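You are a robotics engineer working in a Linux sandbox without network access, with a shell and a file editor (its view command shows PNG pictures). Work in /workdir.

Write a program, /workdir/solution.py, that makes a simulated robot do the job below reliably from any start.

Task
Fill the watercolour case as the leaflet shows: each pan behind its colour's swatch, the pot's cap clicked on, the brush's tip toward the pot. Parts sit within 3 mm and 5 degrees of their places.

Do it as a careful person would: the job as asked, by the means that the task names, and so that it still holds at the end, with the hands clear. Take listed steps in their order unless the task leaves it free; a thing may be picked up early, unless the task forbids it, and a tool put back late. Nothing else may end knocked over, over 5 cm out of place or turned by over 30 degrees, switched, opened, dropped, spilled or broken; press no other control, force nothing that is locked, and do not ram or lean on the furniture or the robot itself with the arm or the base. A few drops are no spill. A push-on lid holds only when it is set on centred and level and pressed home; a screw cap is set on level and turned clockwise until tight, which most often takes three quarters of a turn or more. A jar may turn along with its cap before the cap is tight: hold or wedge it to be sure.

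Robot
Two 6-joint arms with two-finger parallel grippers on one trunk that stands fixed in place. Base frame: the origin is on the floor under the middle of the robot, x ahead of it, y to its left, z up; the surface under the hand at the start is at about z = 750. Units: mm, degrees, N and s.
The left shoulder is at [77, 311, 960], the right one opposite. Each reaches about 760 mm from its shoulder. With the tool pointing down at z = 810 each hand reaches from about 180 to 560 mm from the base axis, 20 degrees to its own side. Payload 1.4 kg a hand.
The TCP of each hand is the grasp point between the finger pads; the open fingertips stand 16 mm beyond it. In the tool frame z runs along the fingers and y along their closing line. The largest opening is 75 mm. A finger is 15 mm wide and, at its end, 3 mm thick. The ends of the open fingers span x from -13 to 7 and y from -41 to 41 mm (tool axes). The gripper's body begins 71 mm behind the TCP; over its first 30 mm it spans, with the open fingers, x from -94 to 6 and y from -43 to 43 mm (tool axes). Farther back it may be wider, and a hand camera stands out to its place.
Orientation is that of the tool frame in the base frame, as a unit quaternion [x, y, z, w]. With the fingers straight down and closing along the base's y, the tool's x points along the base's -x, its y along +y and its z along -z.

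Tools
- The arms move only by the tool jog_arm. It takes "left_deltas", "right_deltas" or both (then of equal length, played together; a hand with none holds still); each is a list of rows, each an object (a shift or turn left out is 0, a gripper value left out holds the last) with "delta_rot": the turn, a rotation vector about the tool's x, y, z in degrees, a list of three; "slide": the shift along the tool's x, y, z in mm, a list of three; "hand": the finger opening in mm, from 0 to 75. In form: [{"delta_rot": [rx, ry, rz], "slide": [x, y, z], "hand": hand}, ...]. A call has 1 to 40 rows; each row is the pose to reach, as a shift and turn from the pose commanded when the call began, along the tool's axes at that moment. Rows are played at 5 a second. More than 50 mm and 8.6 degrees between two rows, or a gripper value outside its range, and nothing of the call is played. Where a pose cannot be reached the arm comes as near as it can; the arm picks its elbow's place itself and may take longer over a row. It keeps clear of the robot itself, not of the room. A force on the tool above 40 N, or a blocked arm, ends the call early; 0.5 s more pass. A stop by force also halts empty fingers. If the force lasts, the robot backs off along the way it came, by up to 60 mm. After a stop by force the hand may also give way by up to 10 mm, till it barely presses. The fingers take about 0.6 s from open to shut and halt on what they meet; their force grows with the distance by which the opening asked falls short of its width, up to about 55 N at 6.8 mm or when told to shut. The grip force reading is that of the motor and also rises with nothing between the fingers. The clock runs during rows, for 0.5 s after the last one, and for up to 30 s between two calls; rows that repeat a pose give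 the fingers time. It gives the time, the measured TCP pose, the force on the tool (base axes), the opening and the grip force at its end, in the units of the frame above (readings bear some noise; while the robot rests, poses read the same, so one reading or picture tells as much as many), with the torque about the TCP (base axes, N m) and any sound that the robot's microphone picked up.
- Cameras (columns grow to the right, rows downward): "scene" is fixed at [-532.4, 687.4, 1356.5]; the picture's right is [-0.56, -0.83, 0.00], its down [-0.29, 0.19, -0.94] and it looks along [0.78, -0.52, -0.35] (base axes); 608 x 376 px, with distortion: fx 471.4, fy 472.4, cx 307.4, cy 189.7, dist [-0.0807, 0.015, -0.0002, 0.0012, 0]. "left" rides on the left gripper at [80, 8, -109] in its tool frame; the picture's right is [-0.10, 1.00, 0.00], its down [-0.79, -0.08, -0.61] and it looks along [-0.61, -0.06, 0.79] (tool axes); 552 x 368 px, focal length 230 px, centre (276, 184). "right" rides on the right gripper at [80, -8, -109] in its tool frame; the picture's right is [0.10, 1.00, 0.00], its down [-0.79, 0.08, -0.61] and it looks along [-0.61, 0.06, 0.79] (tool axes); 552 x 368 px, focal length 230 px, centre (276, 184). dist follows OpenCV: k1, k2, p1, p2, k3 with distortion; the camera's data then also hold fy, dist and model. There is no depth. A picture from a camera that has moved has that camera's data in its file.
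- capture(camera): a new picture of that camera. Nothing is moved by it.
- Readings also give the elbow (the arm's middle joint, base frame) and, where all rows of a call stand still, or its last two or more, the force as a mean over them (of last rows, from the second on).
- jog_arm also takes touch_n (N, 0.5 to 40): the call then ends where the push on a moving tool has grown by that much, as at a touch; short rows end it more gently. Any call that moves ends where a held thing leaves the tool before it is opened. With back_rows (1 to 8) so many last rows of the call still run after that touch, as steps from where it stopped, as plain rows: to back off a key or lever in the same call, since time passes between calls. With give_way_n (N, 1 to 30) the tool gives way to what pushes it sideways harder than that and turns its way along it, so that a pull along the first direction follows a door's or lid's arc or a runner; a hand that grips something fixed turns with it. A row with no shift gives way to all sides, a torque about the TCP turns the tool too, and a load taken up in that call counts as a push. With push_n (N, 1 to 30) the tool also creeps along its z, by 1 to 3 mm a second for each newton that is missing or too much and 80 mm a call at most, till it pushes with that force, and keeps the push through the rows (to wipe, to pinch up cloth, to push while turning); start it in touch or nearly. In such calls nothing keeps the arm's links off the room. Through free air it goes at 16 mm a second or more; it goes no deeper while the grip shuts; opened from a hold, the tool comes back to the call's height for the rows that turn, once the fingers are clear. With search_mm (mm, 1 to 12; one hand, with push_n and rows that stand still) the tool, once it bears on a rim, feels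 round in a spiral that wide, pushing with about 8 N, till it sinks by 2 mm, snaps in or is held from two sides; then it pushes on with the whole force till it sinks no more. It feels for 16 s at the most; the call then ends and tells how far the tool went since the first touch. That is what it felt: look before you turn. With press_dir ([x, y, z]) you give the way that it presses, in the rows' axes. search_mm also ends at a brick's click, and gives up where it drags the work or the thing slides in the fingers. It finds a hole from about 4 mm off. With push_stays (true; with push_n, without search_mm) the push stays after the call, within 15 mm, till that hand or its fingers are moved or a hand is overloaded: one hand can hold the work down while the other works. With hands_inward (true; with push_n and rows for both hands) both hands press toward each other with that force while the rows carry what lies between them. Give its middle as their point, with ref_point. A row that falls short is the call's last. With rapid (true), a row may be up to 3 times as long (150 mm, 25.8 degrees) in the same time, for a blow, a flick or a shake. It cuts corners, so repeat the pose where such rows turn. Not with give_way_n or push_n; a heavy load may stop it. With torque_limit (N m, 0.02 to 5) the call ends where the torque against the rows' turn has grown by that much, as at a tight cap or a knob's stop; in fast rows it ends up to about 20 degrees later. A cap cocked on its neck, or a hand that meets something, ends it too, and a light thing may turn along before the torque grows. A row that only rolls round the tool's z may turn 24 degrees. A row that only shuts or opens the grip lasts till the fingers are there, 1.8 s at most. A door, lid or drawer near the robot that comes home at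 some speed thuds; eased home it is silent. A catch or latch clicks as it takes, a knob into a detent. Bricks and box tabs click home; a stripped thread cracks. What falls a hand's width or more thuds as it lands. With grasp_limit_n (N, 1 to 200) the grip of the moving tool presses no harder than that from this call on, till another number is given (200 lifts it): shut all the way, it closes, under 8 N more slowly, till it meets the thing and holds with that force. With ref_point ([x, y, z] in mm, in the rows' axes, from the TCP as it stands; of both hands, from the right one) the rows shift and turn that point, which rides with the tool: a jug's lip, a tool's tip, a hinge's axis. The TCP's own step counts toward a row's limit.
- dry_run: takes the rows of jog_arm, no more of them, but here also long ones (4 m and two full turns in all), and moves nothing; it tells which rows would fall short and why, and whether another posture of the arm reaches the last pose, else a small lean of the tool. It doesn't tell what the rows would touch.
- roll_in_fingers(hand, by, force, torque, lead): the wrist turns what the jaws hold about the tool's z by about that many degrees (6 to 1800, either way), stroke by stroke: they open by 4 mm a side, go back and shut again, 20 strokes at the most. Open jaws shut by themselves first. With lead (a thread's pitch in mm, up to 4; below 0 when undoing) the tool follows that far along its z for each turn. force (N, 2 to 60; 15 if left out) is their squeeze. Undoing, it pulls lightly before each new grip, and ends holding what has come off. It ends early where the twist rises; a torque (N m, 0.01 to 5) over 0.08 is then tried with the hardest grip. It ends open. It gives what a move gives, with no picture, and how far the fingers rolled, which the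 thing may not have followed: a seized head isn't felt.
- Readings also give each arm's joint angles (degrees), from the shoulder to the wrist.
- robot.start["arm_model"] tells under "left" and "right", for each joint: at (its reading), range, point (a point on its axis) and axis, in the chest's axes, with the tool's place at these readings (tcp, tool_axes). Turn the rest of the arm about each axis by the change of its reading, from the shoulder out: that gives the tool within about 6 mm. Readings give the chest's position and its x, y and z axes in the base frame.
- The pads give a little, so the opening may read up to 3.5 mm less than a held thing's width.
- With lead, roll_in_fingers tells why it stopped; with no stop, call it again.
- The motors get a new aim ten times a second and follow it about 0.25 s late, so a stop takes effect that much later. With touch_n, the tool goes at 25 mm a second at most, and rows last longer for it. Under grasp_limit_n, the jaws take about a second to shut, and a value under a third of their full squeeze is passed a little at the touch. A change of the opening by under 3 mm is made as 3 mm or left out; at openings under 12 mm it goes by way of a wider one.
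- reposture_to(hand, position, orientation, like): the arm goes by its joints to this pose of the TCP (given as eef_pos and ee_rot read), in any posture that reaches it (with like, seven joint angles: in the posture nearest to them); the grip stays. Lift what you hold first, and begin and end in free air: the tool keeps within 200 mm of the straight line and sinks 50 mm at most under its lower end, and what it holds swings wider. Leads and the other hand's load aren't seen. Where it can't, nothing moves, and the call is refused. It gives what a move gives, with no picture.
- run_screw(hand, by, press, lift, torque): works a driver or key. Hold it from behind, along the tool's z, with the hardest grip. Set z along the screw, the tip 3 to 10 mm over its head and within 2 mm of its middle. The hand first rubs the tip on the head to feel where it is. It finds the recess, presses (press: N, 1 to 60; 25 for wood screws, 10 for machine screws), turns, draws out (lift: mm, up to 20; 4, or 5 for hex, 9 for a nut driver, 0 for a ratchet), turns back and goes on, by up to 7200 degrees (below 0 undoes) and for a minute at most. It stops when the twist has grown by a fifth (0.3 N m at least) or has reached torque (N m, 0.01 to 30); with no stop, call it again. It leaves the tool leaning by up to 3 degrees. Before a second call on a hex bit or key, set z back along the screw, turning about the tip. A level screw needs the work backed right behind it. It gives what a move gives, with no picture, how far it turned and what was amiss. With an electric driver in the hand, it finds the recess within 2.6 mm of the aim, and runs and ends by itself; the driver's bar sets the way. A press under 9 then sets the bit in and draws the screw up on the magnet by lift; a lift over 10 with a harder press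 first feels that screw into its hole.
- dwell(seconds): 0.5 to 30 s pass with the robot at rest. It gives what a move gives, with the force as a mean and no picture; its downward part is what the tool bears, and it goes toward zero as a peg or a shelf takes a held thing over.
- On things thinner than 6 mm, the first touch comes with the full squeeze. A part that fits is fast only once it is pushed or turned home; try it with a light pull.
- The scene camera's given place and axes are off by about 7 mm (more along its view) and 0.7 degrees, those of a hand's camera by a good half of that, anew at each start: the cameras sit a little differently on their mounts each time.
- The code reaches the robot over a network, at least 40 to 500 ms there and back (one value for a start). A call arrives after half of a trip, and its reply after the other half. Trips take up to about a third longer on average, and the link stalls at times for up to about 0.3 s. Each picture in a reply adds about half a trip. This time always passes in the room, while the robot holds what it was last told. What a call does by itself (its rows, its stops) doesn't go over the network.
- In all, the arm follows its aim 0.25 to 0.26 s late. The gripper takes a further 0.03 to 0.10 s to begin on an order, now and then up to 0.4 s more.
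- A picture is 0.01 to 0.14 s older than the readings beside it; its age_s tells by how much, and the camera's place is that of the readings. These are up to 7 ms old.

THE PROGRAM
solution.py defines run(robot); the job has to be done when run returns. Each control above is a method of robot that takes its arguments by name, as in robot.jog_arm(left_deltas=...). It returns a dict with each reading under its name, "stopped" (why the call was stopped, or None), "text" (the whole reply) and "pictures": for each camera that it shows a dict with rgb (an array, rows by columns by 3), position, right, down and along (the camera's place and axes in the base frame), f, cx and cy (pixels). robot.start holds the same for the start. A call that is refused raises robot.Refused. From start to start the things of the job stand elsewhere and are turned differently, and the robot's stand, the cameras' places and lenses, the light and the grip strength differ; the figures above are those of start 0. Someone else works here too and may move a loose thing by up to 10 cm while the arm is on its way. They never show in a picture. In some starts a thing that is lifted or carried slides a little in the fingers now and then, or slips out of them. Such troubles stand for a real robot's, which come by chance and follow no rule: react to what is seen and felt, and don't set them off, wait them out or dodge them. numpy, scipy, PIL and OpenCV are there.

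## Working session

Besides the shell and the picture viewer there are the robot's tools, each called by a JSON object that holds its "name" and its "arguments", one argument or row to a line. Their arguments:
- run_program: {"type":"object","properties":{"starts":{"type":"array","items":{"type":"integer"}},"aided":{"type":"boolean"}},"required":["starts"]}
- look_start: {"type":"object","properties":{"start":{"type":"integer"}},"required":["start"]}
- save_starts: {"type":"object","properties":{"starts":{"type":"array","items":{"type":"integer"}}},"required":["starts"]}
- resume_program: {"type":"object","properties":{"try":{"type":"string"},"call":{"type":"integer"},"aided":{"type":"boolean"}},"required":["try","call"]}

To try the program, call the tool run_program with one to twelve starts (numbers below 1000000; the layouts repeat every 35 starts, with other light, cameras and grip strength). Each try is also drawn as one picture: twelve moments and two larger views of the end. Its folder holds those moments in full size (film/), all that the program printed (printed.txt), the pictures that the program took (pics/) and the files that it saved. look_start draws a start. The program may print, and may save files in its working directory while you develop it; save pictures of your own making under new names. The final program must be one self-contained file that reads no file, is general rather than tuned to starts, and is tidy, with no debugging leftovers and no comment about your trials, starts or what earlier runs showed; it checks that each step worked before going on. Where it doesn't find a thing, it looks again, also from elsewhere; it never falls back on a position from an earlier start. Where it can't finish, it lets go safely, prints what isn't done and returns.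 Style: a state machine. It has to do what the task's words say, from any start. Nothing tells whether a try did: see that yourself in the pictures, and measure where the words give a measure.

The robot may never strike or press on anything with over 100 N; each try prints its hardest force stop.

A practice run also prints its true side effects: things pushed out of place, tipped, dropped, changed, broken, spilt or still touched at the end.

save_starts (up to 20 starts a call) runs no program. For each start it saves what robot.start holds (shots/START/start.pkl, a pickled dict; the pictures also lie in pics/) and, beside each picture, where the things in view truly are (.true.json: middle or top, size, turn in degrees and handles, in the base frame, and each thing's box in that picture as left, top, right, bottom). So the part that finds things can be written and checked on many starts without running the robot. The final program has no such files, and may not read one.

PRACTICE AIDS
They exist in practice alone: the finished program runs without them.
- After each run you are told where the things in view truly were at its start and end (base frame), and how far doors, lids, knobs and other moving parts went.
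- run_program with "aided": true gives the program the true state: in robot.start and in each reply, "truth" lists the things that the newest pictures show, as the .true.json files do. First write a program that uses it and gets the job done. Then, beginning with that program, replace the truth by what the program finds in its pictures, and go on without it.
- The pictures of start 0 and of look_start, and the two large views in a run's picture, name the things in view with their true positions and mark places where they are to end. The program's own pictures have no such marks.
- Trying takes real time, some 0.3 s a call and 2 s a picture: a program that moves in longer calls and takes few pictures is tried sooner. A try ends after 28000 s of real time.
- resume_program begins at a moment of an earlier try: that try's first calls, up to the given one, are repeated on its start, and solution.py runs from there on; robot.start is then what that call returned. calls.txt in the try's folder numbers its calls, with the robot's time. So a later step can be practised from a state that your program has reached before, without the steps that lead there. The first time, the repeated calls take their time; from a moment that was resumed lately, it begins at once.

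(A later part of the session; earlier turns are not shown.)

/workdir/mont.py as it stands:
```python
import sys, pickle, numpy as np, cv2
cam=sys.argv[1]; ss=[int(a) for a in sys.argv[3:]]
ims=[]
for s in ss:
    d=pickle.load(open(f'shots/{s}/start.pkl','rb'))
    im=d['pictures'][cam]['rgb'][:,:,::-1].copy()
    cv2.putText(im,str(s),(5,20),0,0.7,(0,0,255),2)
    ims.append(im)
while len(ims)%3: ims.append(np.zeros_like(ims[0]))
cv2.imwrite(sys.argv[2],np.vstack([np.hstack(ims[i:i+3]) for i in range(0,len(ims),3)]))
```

```bash
cd /workdir; python3 - <<'E'
import cv2,numpy as np
a=cv2.imread('shots/2/pics/000_scene.png')
cv2.imwrite('tmp/a.png',cv2.resize(a[60:376,190:608],None,fx=4,fy=4,interpolation=cv2.INTER_CUBIC))
import json
for s in [2,9,4]:
  for c in ['scene','left','right']:
        for t in json.load(open(f'/workdir/shots/{s}/pics/000_{c}.true.json'))['things']:
            if 'pan' not in t['name']: print(s,c,t)
E
```

```text
2 scene {'name': 'water pot', 'centre': [610.0, -365.0, 782.0], 'size': [40.0, 40.0, 43.0], 'yaw': -90.0, 'tilt': 0, 'foot_top_z': [760.0, 803.0], 'box': [439, 236, 464, 266]}
2 scene {'name': 'mop brush', 'centre': [620.0, 107.0, 778.0], 'size': [13.0, 13.0, 187.0], 'yaw': 54.0, 'tilt': 90, 'foot_top_z': [772.0, 785.0], 'box': [281, 163, 325, 186]}
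2 scene {'name': 'pot cap', 'centre': [610.0, -450.0, 767.0], 'size': [43.0, 43.0, 14.0], 'yaw': -90.0, 'tilt': 0, 'foot_top_z': [760.0, 774.0], 'box': [478, 268, 504, 288]}
2 scene {'name': 'watercolour case', 'centre': [520.0, -150.0, 775.0], 'size': [280.0, 184.0, 30.0], 'yaw': -90.0, 'tilt': 0, 'foot_top_z': [760.0, 790.0], 'box': [266, 191, 420, 276]}
2 left {'name': 'water pot', 'centre': [610.0, -365.0, 782.0], 'size': [40.0, 40.0, 43.0], 'yaw': -90.0, 'tilt': 0, 'foot_top_z': [760.0, 803.0]}
2 left {'name': 'mop brush', 'centre': [620.0, 107.0, 778.0], 'size': [13.0, 13.0, 187.0], 'yaw': 54.0, 'tilt': 90, 'foot_top_z': [772.0, 785.0], 'box': [105, 243, 132, 249]}
2 left {'name': 'pot cap', 'centre': [610.0, -450.0, 767.0], 'size': [43.0, 43.0, 14.0], 'yaw': -90.0, 'tilt': 0, 'foot_top_z': [760.0, 774.0]}
2 left {'name': 'watercolour case', 'centre': [520.0, -150.0, 775.0], 'size': [280.0, 184.0, 30.0], 'yaw': -90.0, 'tilt': 0, 'foot_top_z': [760.0, 790.0], 'box': [0, 176, 97, 248]}
2 right {'name': 'water pot', 'centre': [610.0, -365.0, 782.0], 'size': [40.0, 40.0, 43.0], 'yaw': -90.0, 'tilt': 0, 'foot_top_z': [760.0, 803.0]}
2 right {'name': 'mop brush', 'centre': [620.0, 107.0, 778.0], 'size': [13.0, 13.0, 187.0], 'yaw': 54.0, 'tilt': 90, 'foot_top_z': [772.0, 785.0], 'box': [403, 239, 456, 247]}
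2 right {'name': 'pot cap', 'centre': [610.0, -450.0, 767.0], 'size': [43.0, 43.0, 14.0], 'yaw': -90.0, 'tilt': 0, 'foot_top_z': [760.0, 774.0], 'box': [129, 204, 153, 223]}
2 right {'name': 'watercolour case', 'centre': [520.0, -150.0, 775.0], 'size': [280.0, 184.0, 30.0], 'yaw': -90.0, 'tilt': 0, 'foot_top_z': [760.0, 790.0], 'box': [215, 138, 393, 234]}
9 scene {'name': 'water pot', 'centre': [610.0, -215.0, 782.0], 'size': [40.0, 40.0, 43.0], 'yaw': -90.0, 'tilt': 0, 'foot_top_z': [760.0, 803.0], 'box': [325, 185, 342, 206]}
9 scene {'name': 'mop brush', 'centre': [620.0, 257.0, 778.0], 'size': [13.0, 13.0, 187.0], 'yaw': 54.0, 'tilt': 90, 'foot_top_z': [772.0, 785.0], 'box': [150, 245, 232, 289]}
9 scene {'name': 'pot cap', 'centre': [610.0, -300.0, 767.0], 'size': [43.0, 43.0, 14.0], 'yaw': -90.0, 'tilt': 0, 'foot_top_z': [760.0, 774.0], 'box': [342, 189, 356, 197]}
9 scene {'name': 'watercolour case', 'centre': [520.0, 0.0, 775.0], 'size': [280.0, 184.0, 30.0], 'yaw': -90.0, 'tilt': 0, 'foot_top_z': [760.0, 790.0], 'box': [244, 203, 393, 272]}
9 left {'name': 'water pot', 'centre': [610.0, -215.0, 782.0], 'size': [40.0, 40.0, 43.0], 'yaw': -90.0, 'tilt': 0, 'foot_top_z': [760.0, 803.0], 'box': [64, 220, 97, 246]}
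9 left {'name': 'mop brush', 'centre': [620.0, 257.0, 778.0], 'size': [13.0, 13.0, 187.0], 'yaw': 54.0, 'tilt': 90, 'foot_top_z': [772.0, 785.0], 'box': [258, 226, 340, 233]}
9 left {'name': 'pot cap', 'centre': [610.0, -300.0, 767.0], 'size': [43.0, 43.0, 14.0], 'yaw': -90.0, 'tilt': 0, 'foot_top_z': [760.0, 774.0], 'box': [35, 220, 62, 236]}
9 left {'name': 'watercolour case', 'centre': [520.0, 0.0, 775.0], 'size': [280.0, 184.0, 30.0], 'yaw': -90.0, 'tilt': 0, 'foot_top_z': [760.0, 790.0], 'box': [61, 148, 247, 231]}
9 right {'name': 'water pot', 'centre': [610.0, -215.0, 782.0], 'size': [40.0, 40.0, 43.0], 'yaw': -90.0, 'tilt': 0, 'foot_top_z': [760.0, 803.0]}
9 right {'name': 'mop brush', 'centre': [620.0, 257.0, 778.0], 'size': [13.0, 13.0, 187.0], 'yaw': 54.0, 'tilt': 90, 'foot_top_z': [772.0, 785.0], 'box': [523, 263, 552, 269]}
9 right {'name': 'pot cap', 'centre': [610.0, -300.0, 767.0], 'size': [43.0, 43.0, 14.0], 'yaw': -90.0, 'tilt': 0, 'foot_top_z': [760.0, 774.0], 'box': [319, 232, 333, 248]}
9 right {'name': 'watercolour case', 'centre': [520.0, 0.0, 775.0], 'size': [280.0, 184.0, 30.0], 'yaw': -90.0, 'tilt': 0, 'foot_top_z': [760.0, 790.0], 'box': [406, 186, 552, 261]}
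4 scene {'name': 'water pot', 'centre': [610.0, -165.0, 782.0], 'size': [40.0, 40.0, 43.0], 'yaw': -90.0, 'tilt': 0, 'foot_top_z': [760.0, 803.0], 'box': [355, 219, 363, 231]}
4 scene {'name': 'mop brush', 'centre': [620.0, 307.0, 778.0], 'size': [13.0, 13.0, 187.0], 'yaw': 54.0, 'tilt': 90, 'foot_top_z': [772.0, 785.0]}
4 scene {'name': 'pot cap', 'centre': [610.0, -250.0, 767.0], 'size': [43.0, 43.0, 14.0], 'yaw': -90.0, 'tilt': 0, 'foot_top_z': [760.0, 774.0], 'box': [369, 231, 378, 236]}
4 scene {'name': 'purple sea sketch', 'centre': [306.0, -375.0, 619.0], 'size': [125.0, 3.0, 90.0], 'yaw': -90.0, 'tilt': 2, 'foot_top_z': [574.0, 665.0], 'box': [334, 294, 350, 303]}
4 scene {'name': 'blue t-shirt', 'centre': [392.0, 841.0, 760.0], 'corners': [[215.0, 680.0, 752.0], [505.0, 629.0, 754.0], [502.0, 1017.0, 775.0], [192.0, 992.0, 752.0]], 'top_z': 795.0, 'own_corners': [[192.0, 992.0, 752.0], [215.0, 680.0, 752.0], [505.0, 629.0, 754.0], [489.0, 1014.0, 751.0]], 'lies_open': 0.56, 'neck': [500.0, 841.0, 752.0], 'box': [166, 183, 244, 203]}
4 left {'name': 'water pot', 'centre': [610.0, -165.0, 782.0], 'size': [40.0, 40.0, 43.0], 'yaw': -90.0, 'tilt': 0, 'foot_top_z': [760.0, 803.0], 'box': [9, 277, 42, 302]}
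4 left {'name': 'mop brush', 'centre': [620.0, 307.0, 778.0], 'size': [13.0, 13.0, 187.0], 'yaw': 54.0, 'tilt': 90, 'foot_top_z': [772.0, 785.0], 'box': [225, 271, 255, 277]}
4 left {'name': 'pot cap', 'centre': [610.0, -250.0, 767.0], 'size': [43.0, 43.0, 14.0], 'yaw': -90.0, 'tilt': 0, 'foot_top_z': [760.0, 774.0], 'box': [0, 280, 13, 293]}
4 left {'name': 'purple sea sketch', 'centre': [306.0, -375.0, 619.0], 'size': [125.0, 3.0, 90.0], 'yaw': -90.0, 'tilt': 2, 'foot_top_z': [574.0, 665.0]}
4 left {'name': 'blue t-shirt', 'centre': [392.0, 841.0, 760.0], 'corners': [[215.0, 680.0, 752.0], [505.0, 629.0, 754.0], [502.0, 1017.0, 775.0], [192.0, 992.0, 752.0]], 'top_z': 795.0, 'own_corners': [[192.0, 992.0, 752.0], [215.0, 680.0, 752.0], [505.0, 629.0, 754.0], [489.0, 1014.0, 751.0]], 'lies_open': 0.56, 'neck': [500.0, 841.0, 752.0], 'box': [379, 25, 552, 225]}
4 right {'name': 'water pot', 'centre': [610.0, -165.0, 782.0], 'size': [40.0, 40.0, 43.0], 'yaw': -90.0, 'tilt': 0, 'foot_top_z': [760.0, 803.0]}
4 right {'name': 'mop brush', 'centre': [620.0, 307.0, 778.0], 'size': [13.0, 13.0, 187.0], 'yaw': 54.0, 'tilt': 90, 'foot_top_z': [772.0, 785.0]}
4 right {'name': 'pot cap', 'centre': [610.0, -250.0, 767.0], 'size': [43.0, 43.0, 14.0], 'yaw': -90.0, 'tilt': 0, 'foot_top_z': [760.0, 774.0]}
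4 right {'name': 'purple sea sketch', 'centre': [306.0, -375.0, 619.0], 'size': [125.0, 3.0, 90.0], 'yaw': -90.0, 'tilt': 2, 'foot_top_z': [574.0, 665.0]}
4 right {'name': 'blue t-shirt', 'centre': [392.0, 841.0, 760.0], 'corners': [[215.0, 680.0, 752.0], [505.0, 629.0, 754.0], [502.0, 1017.0, 775.0], [192.0, 992.0, 752.0]], 'top_z': 795.0, 'own_corners': [[192.0, 992.0, 752.0], [215.0, 680.0, 752.0], [505.0, 629.0, 754.0], [489.0, 1014.0, 751.0]], 'lies_open': 0.56, 'neck': [500.0, 841.0, 752.0]}
```

View /workdir/tmp/a.png

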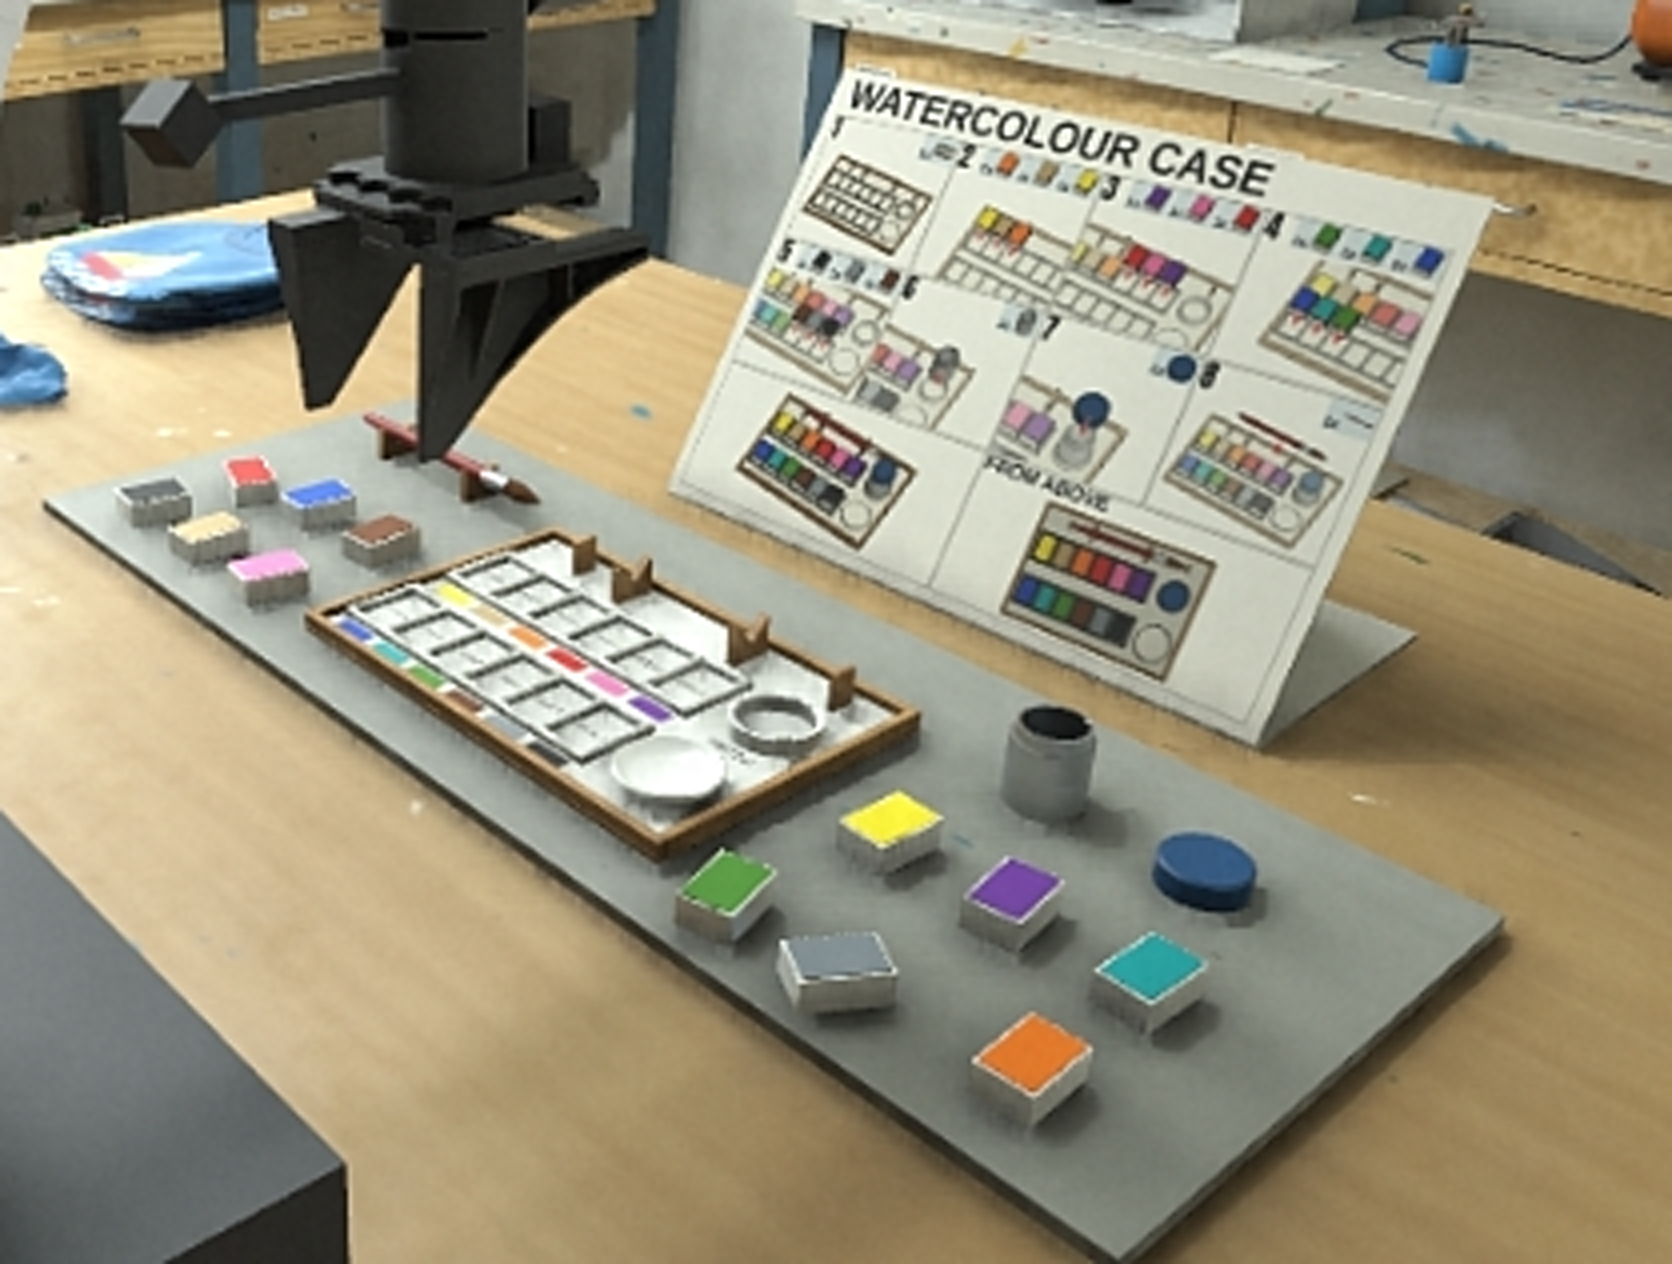

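```bash
cd /workdir; python3 - <<'E'
import json,pickle,numpy as np
for s in range(20,40):
    th={}
    for c in ['scene','left','right']:
        for t in json.load(open(f'/workdir/shots/{s}/pics/000_{c}.true.json'))['things']: th[t['name']]=t
    d=pickle.load(open(f'/workdir/shots/{s}/start.pkl','rb'))
    print(s,d['left_eef_pos'],d['right_eef_pos'],d['pictures']['left']['f'],d['pictures']['right']['f'],d['pictures']['right']['rgb'].shape)
    print('   ','; '.join(f"{n.replace(' paint pan','')} {t['centre'][0]:.0f},{t['centre'][1]:.0f} y{t.get('yaw',0):.0f}" for n,t in th.items()))
from scipy.spatial.transform import Rotation as R
for s in range(0,40,3):
    d=pickle.load(open(f'/workdir/shots/{s}/start.pkl','rb'))
    for h in ['left','right']:
        p=d['pictures'][h]; Rm=R.from_quat(d[h+'_ee_rot']).as_matrix()
        print(s,h,np.round(Rm.T@(p['position']-d[h+'_eef_pos']),1),np.round(Rm.T@p['along'],3),np.round(Rm.T@p['right'],3),p['f'],p['cx'],p['cy'],p.get('dist'))
E
python3 mont.py right tmp/a.png 2 14 18 1 3 4 5 6 7
```

```text
20 [259.4, 466.1, 977.2] [264.3, -461.2, 976.8] 229.9 229.9 (368, 552, 3)
    yellow 520,-245 y-93; beige 440,212 y-89; orange 440,-379 y-87; red 520,279 y-83; pink 440,145 y-100; purple 520,-312 y-82; blue 501,205 y144; teal 520,-379 y-92; green 440,-245 y-88; brown 503,132 y-95; grey 425,-318 y-148; black 440,279 y-99; water pot 604,-274 y44; mop brush 620,207 y55; pot cap 610,-350 y-90; blue t-shirt 392,741 y0
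21 [272.5, 450.1, 977.2] [250.0, -475.9, 977.8] 229.9 229.9 (368, 552, 3)
    yellow 520,-295 y-93; beige 440,162 y-89; orange 440,-429 y-87; red 528,247 y22; pink 440,95 y-100; purple 520,-362 y-82; blue 520,162 y-94; teal 519,-441 y100; green 447,-306 y36; brown 520,95 y-84; grey 440,-362 y-98; black 440,229 y-99; water pot 610,-315 y-90; mop brush 620,157 y54; pot cap 626,-400 y176; blue t-shirt 392,691 y0
22 [257.5, 467.7, 977.9] [265.3, -458.6, 977.3] 229.9 229.9 (368, 552, 3)
    yellow 570,-245 y-93; beige 490,212 y-89; orange 488,-364 y-55; red 570,279 y-83; pink 490,145 y-100; purple 570,-312 y-82; blue 575,224 y-116; teal 570,-379 y-92; green 497,-225 y-81; brown 570,145 y-84; grey 490,-312 y-98; black 490,279 y-99; water pot 660,-265 y-90; mop brush 670,207 y53; pot cap 660,-350 y-90; blue t-shirt 442,741 y0
23 [257.0, 464.6, 976.6] [262.5, -457.0, 997.5] 229.9 229.9 (368, 552, 3)
    yellow 520,-245 y-93; beige 445,228 y118; orange 440,-379 y-87; red 535,264 y89; pink 440,145 y-100; purple 520,-312 y-82; blue 520,212 y-94; teal 520,-379 y-92; green 440,-245 y-88; brown 520,145 y-84; grey 440,-312 y-98; water pot 610,-265 y-90; mop brush 620,207 y54; pot cap 610,-350 y-90; blue t-shirt 392,741 y0
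24 [239.5, 488.0, 977.1] [279.9, -437.5, 976.8] 229.9 229.9 (368, 552, 3)
    yellow 504,-178 y179; beige 440,262 y-89; orange 440,-329 y-87; red 520,329 y-83; pink 440,195 y-100; purple 520,-262 y-82; blue 520,262 y-94; teal 520,-329 y-92; green 440,-195 y-88; brown 520,195 y-84; grey 440,-262 y-98; black 440,329 y-99; water pot 598,-207 y-39; mop brush 620,257 y55; pot cap 610,-300 y-90; blue t-shirt 392,791 y0
25 [242.0, 483.1, 1023.0] [277.4, -438.1, 1025.8] 229.9 229.9 (368, 552, 3)
    yellow 570,-195 y-93; beige 490,262 y-89; orange 490,-329 y-87; red 570,329 y-83; pink 490,195 y-100; purple 555,-247 y-154; blue 570,262 y-94; teal 570,-329 y-92; green 490,-195 y-88; brown 570,195 y-84; grey 490,-262 y-98; black 490,329 y-99; water pot 673,-198 y135; mop brush 670,257 y55; pot cap 660,-300 y-90; blue t-shirt 442,791 y0
26 [239.9, 484.5, 978.5] [278.1, -435.9, 975.8] 229.9 229.9 (368, 552, 3)
    yellow 504,-181 y158; beige 444,270 y-38; orange 440,-329 y-87; red 520,329 y-83; pink 440,195 y-100; purple 519,-246 y126; blue 520,262 y-94; teal 520,-329 y-92; green 440,-195 y-88; brown 501,193 y86; grey 440,-262 y-98; black 440,329 y-99; water pot 600,-215 y-130; mop brush 620,257 y55; pot cap 610,-300 y-90; blue t-shirt 392,791 y0
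27 [269.7, 447.2, 977.0] [250.1, -476.0, 977.1] 229.9 229.9 (368, 552, 3)
    yellow 570,-295 y-93; beige 490,162 y-89; orange 502,-435 y-81; red 553,233 y135; pink 490,95 y-100; purple 570,-362 y-82; blue 558,157 y-17; teal 570,-429 y-92; green 490,-295 y-88; brown 570,95 y-84; grey 490,-362 y-98; black 490,229 y-99; water pot 660,-315 y-90; mop brush 670,157 y54; pot cap 660,-400 y-90; blue t-shirt 442,691 y0
28 [269.7, 448.5, 1019.8] [251.0, -474.4, 979.0] 229.9 229.9 (368, 552, 3)
    yellow 520,-295 y-93; beige 440,162 y-89; orange 440,-429 y-87; red 520,229 y-83; pink 440,95 y-100; purple 520,-362 y-82; blue 502,174 y-103; teal 520,-429 y-92; green 429,-298 y-63; brown 520,95 y-84; grey 440,-362 y-98; black 440,229 y-99; water pot 610,-297 y-113; mop brush 620,157 y55; pot cap 600,-386 y24; blue t-shirt 392,691 y0
29 [255.7, 464.3, 1022.2] [262.2, -455.0, 975.6] 229.9 229.9 (368, 552, 3)
    yellow 520,-245 y-93; beige 440,212 y-89; orange 440,-379 y-87; red 520,279 y-83; pink 459,137 y-149; purple 520,-312 y-82; blue 506,216 y-9; teal 520,-379 y-92; green 440,-245 y-88; brown 520,145 y-84; grey 440,-312 y-98; black 440,279 y-99; water pot 610,-265 y-90; mop brush 620,207 y54; pot cap 610,-350 y-90; blue t-shirt 392,741 y0
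30 [256.6, 469.2, 977.2] [265.2, -456.0, 976.2] 229.9 229.9 (368, 552, 3)
    yellow 520,-245 y-93; beige 440,212 y-89; orange 440,-379 y-87; red 522,295 y117; pink 440,145 y-100; purple 520,-312 y-82; blue 531,224 y-149; teal 520,-379 y-92; green 457,-242 y-82; brown 520,145 y-84; grey 440,-312 y-98; black 440,279 y-99; water pot 610,-265 y-90; mop brush 620,207 y54; pot cap 610,-350 y-90; blue t-shirt 392,741 y0
31 [224.8, 499.4, 1031.8] [289.9, -417.3, 975.9] 229.9 229.9 (368, 552, 3)
    yellow 520,-145 y-93; beige 441,299 y-159; orange 459,-280 y-82; red 524,365 y-162; pink 440,245 y-100; purple 520,-212 y-82; blue 520,312 y-94; teal 520,-279 y-92; green 456,-127 y44; brown 520,245 y-84; grey 440,-212 y-98; black 440,379 y-99; water pot 603,-150 y78; mop brush 620,307 y54; pot cap 610,-250 y-90
32 [257.7, 467.8, 977.0] [262.9, -455.4, 978.0] 229.9 229.9 (368, 552, 3)
    beige 440,212 y-89; orange 440,-379 y-87; red 511,289 y-126; pink 440,145 y-100; purple 520,-312 y-82; blue 520,212 y-94; teal 507,-386 y-78; green 440,-245 y-88; brown 520,145 y-84; grey 440,-312 y-98; black 440,279 y-99; water pot 610,-265 y-90; mop brush 620,207 y54; pot cap 610,-350 y-90; blue t-shirt 392,741 y0
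33 [315.7, 108.3, 978.2] [232.7, -496.1, 977.5] 229.9 229.9 (368, 552, 3)
    yellow 520,-345 y-93; beige 440,112 y-89; orange 421,-474 y-19; red 515,198 y-16; pink 432,28 y137; purple 520,-412 y-82; blue 520,112 y-94; teal 521,-487 y72; green 422,-340 y-172; brown 512,29 y150; grey 440,-412 y-98; black 440,179 y-99; water pot 610,-365 y-90; mop brush 620,107 y53; pot cap 610,-450 y-90; watercolour case 520,-150 y-90
34 [270.3, 445.9, 976.6] [249.8, -476.8, 999.5] 229.9 229.9 (368, 552, 3)
    yellow 518,-277 y-178; beige 440,162 y-89; orange 440,-429 y-87; red 522,216 y-159; pink 440,95 y-100; purple 520,-362 y-82; blue 520,162 y-94; teal 520,-429 y-92; green 440,-295 y-88; brown 520,95 y-84; grey 440,-362 y-98; black 440,229 y-99; water pot 610,-315 y-90; mop brush 620,157 y54; pot cap 610,-400 y-90; blue t-shirt 392,691 y0
35 [291.7, 164.0, 1016.5] [262.2, -455.8, 1010.2] 229.9 229.9 (368, 552, 3)
    yellow 520,-245 y-93; beige 440,212 y-89; orange 440,-379 y-87; red 507,270 y134; pink 422,150 y41; purple 520,-312 y-82; blue 520,212 y-94; teal 520,-379 y-92; green 440,-245 y-88; brown 520,145 y-84; grey 440,-312 y-98; black 440,279 y-99; water pot 610,-265 y-90; mop brush 620,207 y54; pot cap 610,-350 y-90; watercolour case 520,-50 y-90
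36 [242.4, 482.4, 977.0] [277.7, -441.3, 977.8] 229.9 229.9 (368, 552, 3)
    yellow 570,-195 y-93; beige 490,262 y-89; orange 493,-348 y13; red 570,329 y-83; pink 490,195 y-100; purple 570,-262 y-82; blue 570,262 y-94; teal 570,-329 y-92; green 490,-195 y-88; brown 570,195 y-84; grey 490,-262 y-98; black 490,329 y-99; water pot 660,-215 y-90; mop brush 670,257 y54; pot cap 660,-300 y-90; blue t-shirt 442,791 y0
37 [285.0, 426.2, 977.0] [232.5, -496.7, 977.8] 229.9 229.9 (368, 552, 3)
    yellow 520,-345 y-93; beige 440,112 y-89; orange 440,-479 y-87; red 505,169 y160; pink 440,45 y-100; purple 520,-412 y-82; blue 520,112 y-94; teal 520,-479 y-92; green 428,-332 y105; brown 520,45 y-84; grey 427,-395 y59; black 440,179 y-99; water pot 610,-365 y-90; mop brush 620,107 y54; pot cap 610,-450 y-90; blue t-shirt 392,641 y0
38 [257.6, 466.6, 977.5] [265.0, -459.2, 999.5] 229.9 229.9 (368, 552, 3)
    beige 440,212 y-89; orange 446,-398 y61; red 520,279 y-83; pink 440,145 y-100; purple 520,-312 y-82; blue 520,212 y-94; teal 504,-384 y-158; green 440,-245 y-88; brown 520,145 y-84; grey 440,-312 y-98; black 440,279 y-99; water pot 610,-265 y-90; mop brush 620,207 y54; pot cap 610,-350 y-90; blue t-shirt 392,741 y0
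39 [315.7, 239.0, 1029.7] [289.5, -416.5, 977.1] 229.9 229.9 (368, 552, 3)
    yellow 506,-145 y-3; beige 440,312 y-89; orange 440,-279 y-87; red 520,379 y-83; pink 440,245 y-100; purple 520,-212 y-82; blue 520,312 y-94; teal 520,-279 y-92; green 453,-129 y76; brown 520,245 y-84; grey 440,-212 y-98; black 440,379 y-99; water pot 610,-165 y-90; mop brush 620,307 y54; pot cap 610,-250 y-90; watercolour case 520,50 y-90
0 left [  79.5    6.3 -108.5] [-0.61  -0.059  0.79 ] [-0.099  0.995 -0.003] 229.9 276.0 184.0 None
0 right [  80.4   -8.5 -108.8] [-0.609  0.06   0.791] [ 0.097  0.995 -0.   ] 229.9 276.0 184.0 None
3 left [  81.1    8.7 -108.7] [-0.61  -0.059  0.79 ] [-0.098  0.995 -0.001] 229.9 276.0 184.0 None
3 right [  80.3   -7.2 -109. ] [-0.61   0.059  0.79 ] [0.098 0.995 0.002] 229.9 276.0 184.0 None
6 left [  82.     8.  -108.7] [-0.608 -0.06   0.791] [-0.098  0.995  0.   ] 229.9 276.0 184.0 None
6 right [  79.2   -7.5 -106.6] [-0.608  0.06   0.791] [ 0.098  0.995 -0.   ] 229.9 276.0 184.0 None
9 left [  81.1    8.9 -108.6] [-0.612 -0.058  0.789] [-0.098  0.995 -0.003] 229.9 276.0 184.0 None
9 right [  80.2   -7.  -108.9] [-0.611  0.06   0.79 ] [ 0.097  0.995 -0.   ] 229.9 276.0 184.0 None
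12 left [  79.7    6.4 -108.8] [-0.609 -0.059  0.791] [-0.099  0.995 -0.002] 229.9 276.0 184.0 None
12 right [  80.1   -8.4 -108.9] [-0.609  0.06   0.791] [ 0.097  0.995 -0.   ] 229.9 276.0 184.0 None
15 left [  80.7    6.7 -108.7] [-0.61  -0.059  0.79 ] [-0.095  0.995  0.001] 229.9 276.0 184.0 None
15 right [  80.6   -8.3 -108.7] [-0.611  0.06   0.79 ] [0.1   0.995 0.001] 229.9 276.0 184.0 None
18 left [  79.     9.1 -108.6] [-0.609 -0.06   0.791] [-0.099  0.995 -0.001] 229.9 276.0 184.0 None
18 right [  79.3   -7.1 -108.8] [-0.609  0.059  0.791] [0.096 0.995 0.   ] 229.9 276.0 184.0 None
21 left [  79.1    7.2 -108.9] [-0.609 -0.061  0.791] [-0.097  0.995  0.002] 229.9 276.0 184.0 None
21 right [  80.1   -8.4 -109. ] [-0.61  0.06  0.79] [0.099 0.995 0.   ] 229.9 276.0 184.0 None
24 left [  79.1    9.3 -108.4] [-0.61  -0.059  0.79 ] [-0.096  0.995  0.   ] 229.9 276.0 184.0 None
24 right [  80.9   -7.5 -107.4] [-0.61   0.061  0.79 ] [0.1   0.995 0.001] 229.9 276.0 184.0 None
27 left [  78.8    8.  -108.8] [-0.609 -0.06   0.791] [-0.099  0.995 -0.   ] 229.9 276.0 184.0 None
27 right [  79.5   -7.9 -109. ] [-0.608  0.06   0.792] [0.098 0.995 0.   ] 229.9 276.0 184.0 None
30 left [  79.1    6.7 -108.8] [-0.609 -0.058  0.791] [-0.095  0.996 -0.   ] 229.9 276.0 184.0 None
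30 right [  80.1   -8.6 -108.9] [-0.61   0.062  0.79 ] [ 0.1    0.995 -0.001] 229.9 276.0 184.0 None
33 left [  81.2    8.7 -108.8] [-0.61  -0.061  0.79 ] [-0.097  0.995  0.001] 229.9 276.0 184.0 None
33 right [  80.6   -7.1 -109.1] [-0.609  0.059  0.791] [0.098 0.995 0.002] 229.9 276.0 184.0 None
36 left [  81.3    7.6 -108.9] [-0.61 -0.06  0.79] [-0.098  0.995 -0.   ] 229.9 276.0 184.0 None
36 right [  80.6   -7.6 -109.1] [-0.61   0.059  0.79 ] [0.098 0.995 0.001] 229.9 276.0 184.0 None
39 left [  79.3    6.6 -108.8] [-0.61 -0.06  0.79] [-0.097  0.995  0.001] 229.9 276.0 184.0 None
39 right [  80.    -8.6 -109.1] [-0.61   0.058  0.79 ] [0.097 0.995 0.002] 229.9 276.0 184.0 None
```

View /workdir/tmp/a.png

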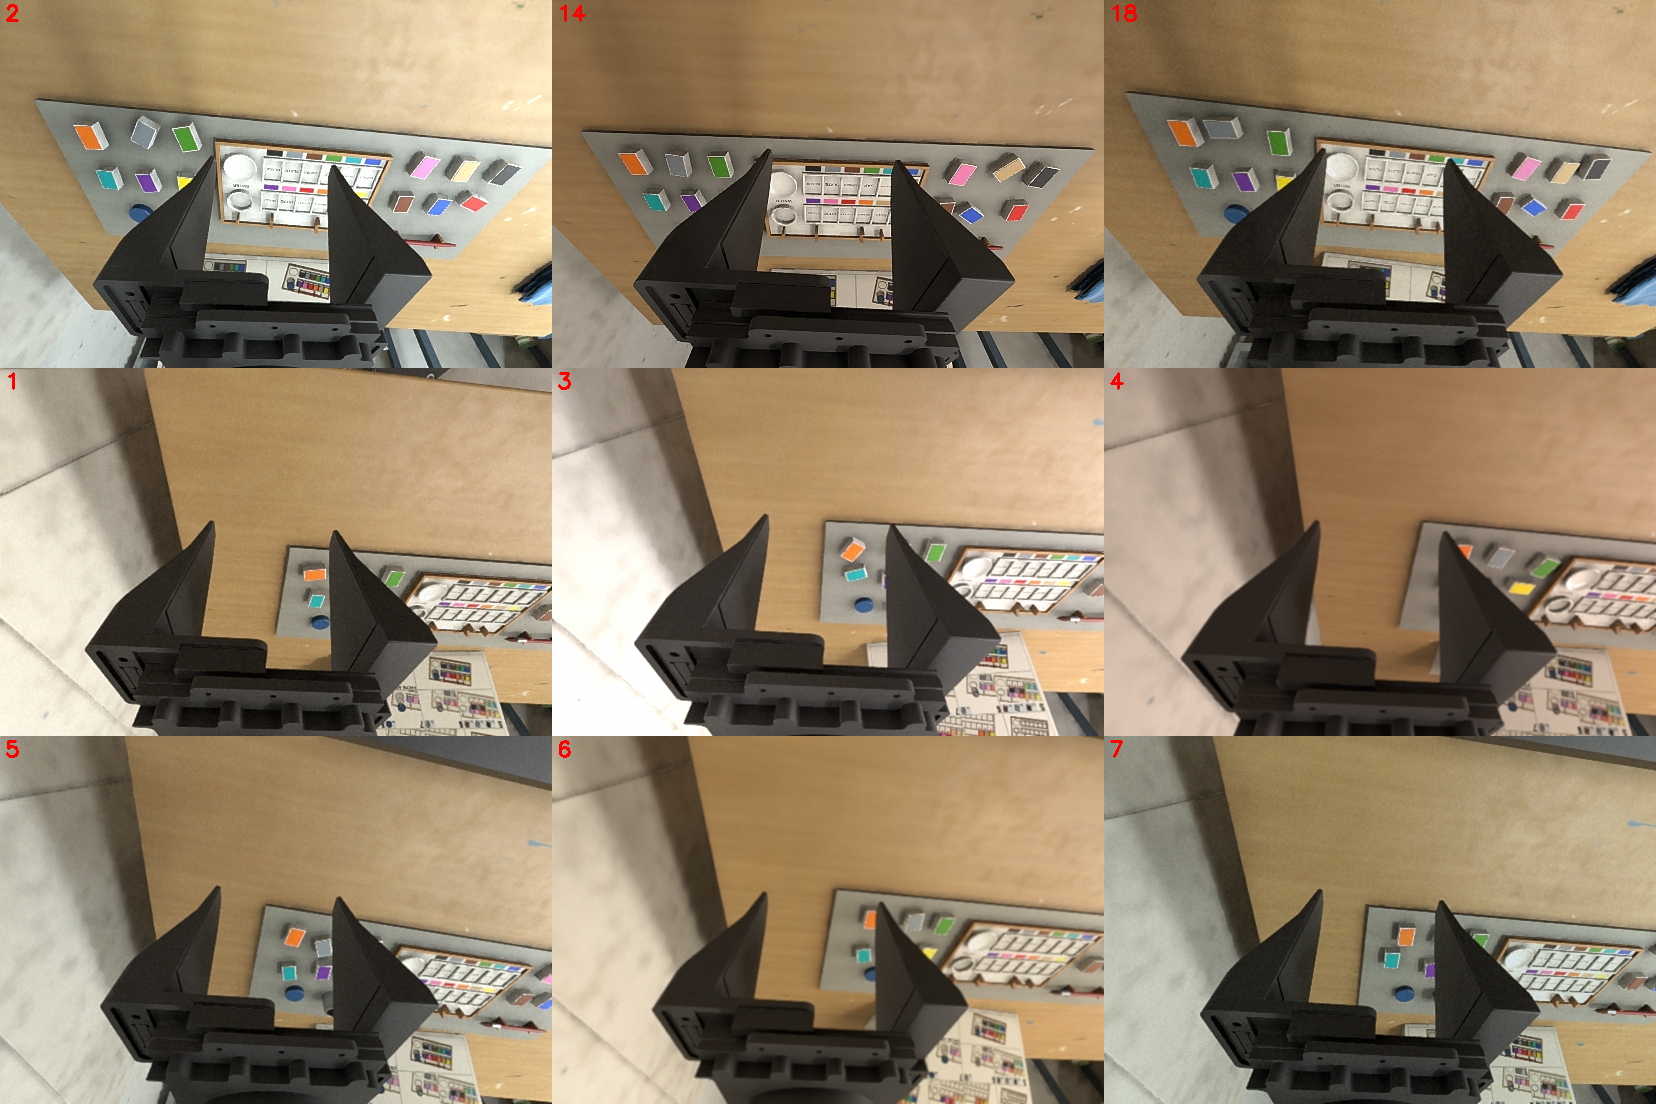

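```bash
cd /workdir; cat > kin.py <<'E'
import numpy as np
from scipy.spatial.transform import Rotation as Rot
J=[0,1,3,4,5,6]
def rod(v):
    t=np.linalg.norm(v)
    if t<1e-12: return np.eye(3)
    k=v/t; K=np.array([[0,-k[2],k[1]],[k[2],0,-k[0]],[-k[1],k[0],0]])
    return np.eye(3)+np.sin(t)*K+(1-np.cos(t))*K@K
def logr(R): return Rot.from_matrix(R).as_rotvec()
class Kin:
    def __init__(s,start,h):
        m=start['arm_model'][h]
        C=np.array(start['chest axes']).T; c=np.array(start['chest position'])
        s.q0=np.array(m['at'])[J]; s.rng=np.array(m['range'])[J]
        s.pt=np.array(m['point'])[J]@C.T+c
        a=np.array(m['axis'])[J]@C.T; s.ax=a/np.linalg.norm(a,axis=1)[:,None]
        s.p0=C@np.array(m['tcp'])+c
        s.R0=Rot.from_matrix(C@np.array(m['tool_axes']).T).as_matrix()
    def fk(s,q,jac=False):
        R=np.eye(3); t=np.zeros(3); P=[];A=[]
        for i in range(6):
            P.append(R@s.pt[i]+t);A.append(R@s.ax[i])
            Ri=rod(s.ax[i]*np.radians(q[i]-s.q0[i]))
            t=R@(s.pt[i]-Ri@s.pt[i])+t; R=R@Ri
        p=R@s.p0+t; R=R@s.R0
        if not jac: return p,R
        P=np.array(P);A=np.array(A)
        return p,R,np.vstack([np.cross(A,p-P).T,A.T]),P
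    def ik(s,p,R,q=None,n=60):
        q=np.array([0,50,60,50,90,0.]) if q is None else np.array(q,float)
        W=np.array([1,1,1,200,200,200.])
        for i in range(n):
            pp,RR,Jm,_=s.fk(q,True)
            e=np.r_[p-pp,logr(R@RR.T)]*W
            if np.linalg.norm(e)<0.02: break
            A=Jm*W[:,None]
            d=np.degrees(np.linalg.solve(A.T@A+np.eye(6)*30,A.T@e))
            d*=min(1,20/np.abs(d).max())
            q=np.clip(q+d,s.rng[:,0],s.rng[:,1])
        return q,np.linalg.norm(e)
DOWN=np.diag([-1.,1,-1])
def orient(yaw,pitch=0,side=0):
    # yaw about z; pitch: fingers point away from the camera side; side: about tool x
    return rod(np.array([0,0,np.radians(yaw)]))@DOWN@rod(np.array([0,np.radians(-pitch),0]))@rod(np.array([np.radians(side),0,0]))
E
python3 - <<'E'
import pickle,numpy as np
from kin import *
np.set_printoptions(precision=1,suppress=True,linewidth=200)
d=pickle.load(open('shots/0/start.pkl','rb'))
K={h:Kin(d,h) for h in['left','right']}
print(orient(0,30))
for s in [9,11,15,2]:
    e=pickle.load(open(f'shots/{s}/start.pkl','rb'))
    for h in K:
        p,R=K[h].fk(np.array(e[h+'_joint angles'])[J]); print(p-e[h+'_eef_pos'],np.degrees(logr(R@Rot.from_quat(e[h+'_ee_rot']).as_matrix().T)))
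k=K['left']
for yaw,name in [(0,'A'),(-90,'B cam own side'),(90,'C cam other side')]:
    print(name)
    for x in [440,480,530,585,640]:
        row=[]
        for y in [400,300,200,150,100,50,0,-50,-100,-150]:
            ok=[]
            for pitch in range(-45,61,5):
                q,e=k.ik(np.array([x,y,785.]),orient(yaw,pitch),[np.degrees(np.arctan2(300-y,x-60)),50,60,50,90,0],n=40)
                if e<0.5: ok.append(pitch)
            row.append(f"{ok[0]:3d}..{ok[-1]:3d}" if ok else '   --   ')
        print(x,' | '.join(row))
E
```

```text
[[-0.9  0.   0.5]
 [ 0.   1.   0. ]
 [-0.5  0.  -0.9]]
[-0.  -0.2 -0. ] [ 0.1  0.  -0.1]
[-0.4 -0.4  0.1] [-0.1  0.1  0. ]
[ 0.   0.  -0.1] [ 0.1 -0.  -0. ]
[ 0.  -0.   0.4] [ 0. -0. -0.]
[-0.3  0.1  0.3] [ 0. -0.  0.]
[ 0.2  0.1 -0.3] [ 0.1 -0.1  0. ]
[-0.4  0.3  0.1] [ 0.1 -0.   0.1]
[ 0.4 -0.3  0.6] [-0.1 -0.1 -0.1]
A
440 -20.. 60 | -20.. 60 | -20.. 60 | -15.. 60 | -15.. 60 | -10.. 60 |   0.. 60 |  10.. 60 |  20.. 60 |  35.. 60
480 -10.. 60 | -15.. 60 | -10.. 60 | -10.. 60 |  -5.. 60 |   0.. 60 |  10.. 60 |  15.. 60 |  30.. 60 |  40.. 60
530   0.. 60 |   0.. 60 |   0.. 60 |   5.. 60 |   5.. 60 |  15.. 60 |  20.. 60 |  30.. 60 |  40.. 60 |  55.. 60
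585  15.. 60 |  10.. 60 |  15.. 60 |  15.. 60 |  20.. 60 |  25.. 60 |  30.. 60 |  40.. 60 |  50.. 60 |    --   
640  25.. 60 |  25.. 60 |  25.. 60 |  30.. 60 |  35.. 60 |  40.. 60 |  45.. 60 |  55.. 60 |    --    |    --   
B cam own side
440 -45.. 35 | -45.. 55 | -45.. 60 | -40.. 60 | -30.. 60 | -15.. 60 |  -5.. 60 |   5.. 60 |  20.. 60 |  30.. 60
480 -45.. 35 | -45.. 55 | -40.. 60 | -30.. 60 | -20.. 60 |  -5.. 60 |   5.. 60 |  20.. 60 |  30.. 60 |  40.. 60
530 -45.. 40 | -40.. 60 | -20.. 60 | -10.. 60 |   0.. 60 |  15.. 60 |  25.. 60 |  35.. 60 |  45.. 60 |  55.. 60
585 -45..  5 |  -5.. 30 |  15.. 60 |  25.. 60 |  35.. 60 |  45.. 60 |  50.. 60 |  60.. 60 |    --    |    --   
640    --    |    --    |    --    |    --    |    --    |    --    |    --    |    --    |    --    |    --   
C cam other side
440 -45.. 60 | -45.. 55 | -45.. 35 | -45.. 25 | -45.. 10 | -45.. -5 |    --    |    --    |    --    |    --   
480 -40.. 60 | -45.. 55 | -45.. 35 | -45.. 25 | -45.. 15 | -45..  5 | -45..-15 |    --    |    --    |    --   
530 -20.. 60 | -40.. 60 | -45.. 40 | -45.. 30 | -45.. 20 | -45..  5 | -40.. -5 |    --    |    --    |    --   
585  15.. 60 |  -5.. 30 | -45..  5 | -45.. -5 | -45..-15 | -45..-25 | -35..-35 |    --    |    --    |    --   
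640    --    |    --    |    --    |    --    |    --    |    --    |    --    |    --    |    --    |    --   
```

```bash
cd /workdir; cat > explib.py <<'E'
import pickle
np.set_printoptions(precision=2,suppress=True,linewidth=200)
class Ex:
    def __init__(s,robot):
        s.r=robot; s.last=robot.start; s.log=[]
        s.K={h:Kin(robot.start,h) for h in['left','right']} if 'arm_model' in robot.start else None
        s.cmd={h:s.pose(h) for h in['left','right']}
        s.shots=[]
    def pose(s,h):
        return np.array(s.last[h+'_eef_pos'],float),Rot.from_quat(s.last[h+'_ee_rot']).as_matrix()
    def move(s,h,p,R,hand=None,step=35,astep=7,hold=0,verbose=False,**kw):
        p=np.array(p,float)
        p0,R0=s.cmd[h]; w=logr(R0.T@R); d=R0.T@(p-p0)
        n=int(max(1,np.ceil(np.linalg.norm(d)/step),np.ceil(np.degrees(np.linalg.norm(w))/astep)))
        rows=[]
        for i in list(range(1,n+1))+[n]*hold:
            r={'slide':(d*i/n).tolist(),'delta_rot':np.degrees(w*i/n).tolist()}
            if hand is not None: r['hand']=hand
            rows.append(r)
        s.last=s.r.jog_arm(**{h+'_deltas':rows},**kw)
        s.cmd[h]=(p,R)
        pm,Rm=s.pose(h)
        if verbose or s.last['stopped']: print(s.last['text'])
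        print(h,'t',s.last['clock'],'cmd',p,'err',pm-p,np.degrees(logr(Rm@R.T)),'F',s.last[h+'_force'],'w',s.last[h+'_grip_width'],'pics',list(s.last.get('pictures',{})))
        s.log.append(dict(h=h,p=p,R=R,rep={k:v for k,v in s.last.items() if k!='pictures'}))
        return s.last
    def cap(s,c,tag=''):
        o=s.r.capture(camera=c); pic=o['pictures'][c]
        s.shots.append(dict(cam=c,tag=tag,pic=pic,rep={k:v for k,v in o.items() if k!='pictures'},last={k:v for k,v in s.last.items() if k!='pictures'}))
        return o
    def save(s):
        pickle.dump(dict(log=s.log,shots=s.shots,start={k:v for k,v in s.r.start.items()}),open('exp.pkl','wb'))
E
cat > e1.py <<'E'
def run(robot):
    e=Ex(robot)
    cx,cy=520,-50
    e.move('left',[400,200,960],orient(0,10),verbose=True)
    o=e.cap('left'); print(o.keys()); print(o['text'])
    e.move('left',[520,30,950],orient(0,20))
    e.cap('left')
    e.move('left',[600,20,950],orient(0,50))
    e.cap('left','leaflet')
    e.move('left',[640,30,1010],orient(0,60))
    e.cap('left','leaflet')
    e.move('left',[520,30,900],orient(0,20))
    e.move('left',[520,30,840],orient(0,20))
    e.cap('left')
    e.move('left',[480,30,840],orient(0,5))
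    e.cap('left')
    e.move('left',[560,60,840],orient(0,20))
    e.cap('left')
    e.move('left',[480,30,900],orient(-90,15))
    e.cap('left')
    e.move('left',[480,30,840],orient(-90,15))
    e.cap('left')
    e.move('left',[380,120,900],orient(0,0),hand=30)
    e.move('right',[400,-150,950],orient(0,0))
    e.cap('right')
    e.move('right',[400,-150,950],orient(90,35))
    e.cap('right','gripper')
    e.move('left',[380,120,950],orient(-90,0),hand=30)
    e.cap('right','gripper')
    e.move('left',[380,300,950],orient(0,0),hand=75)
    e.move('right',[480,-130,880],orient(0,10))
    e.cap('right')
    e.move('right',[520,-130,840],orient(0,10))
    e.cap('right')
    e.move('right',[560,-130,840],orient(0,20))
    e.cap('right')
    e.save()
E
cat kin.py explib.py e1.py > solution.py
```

```text
(no output)
```

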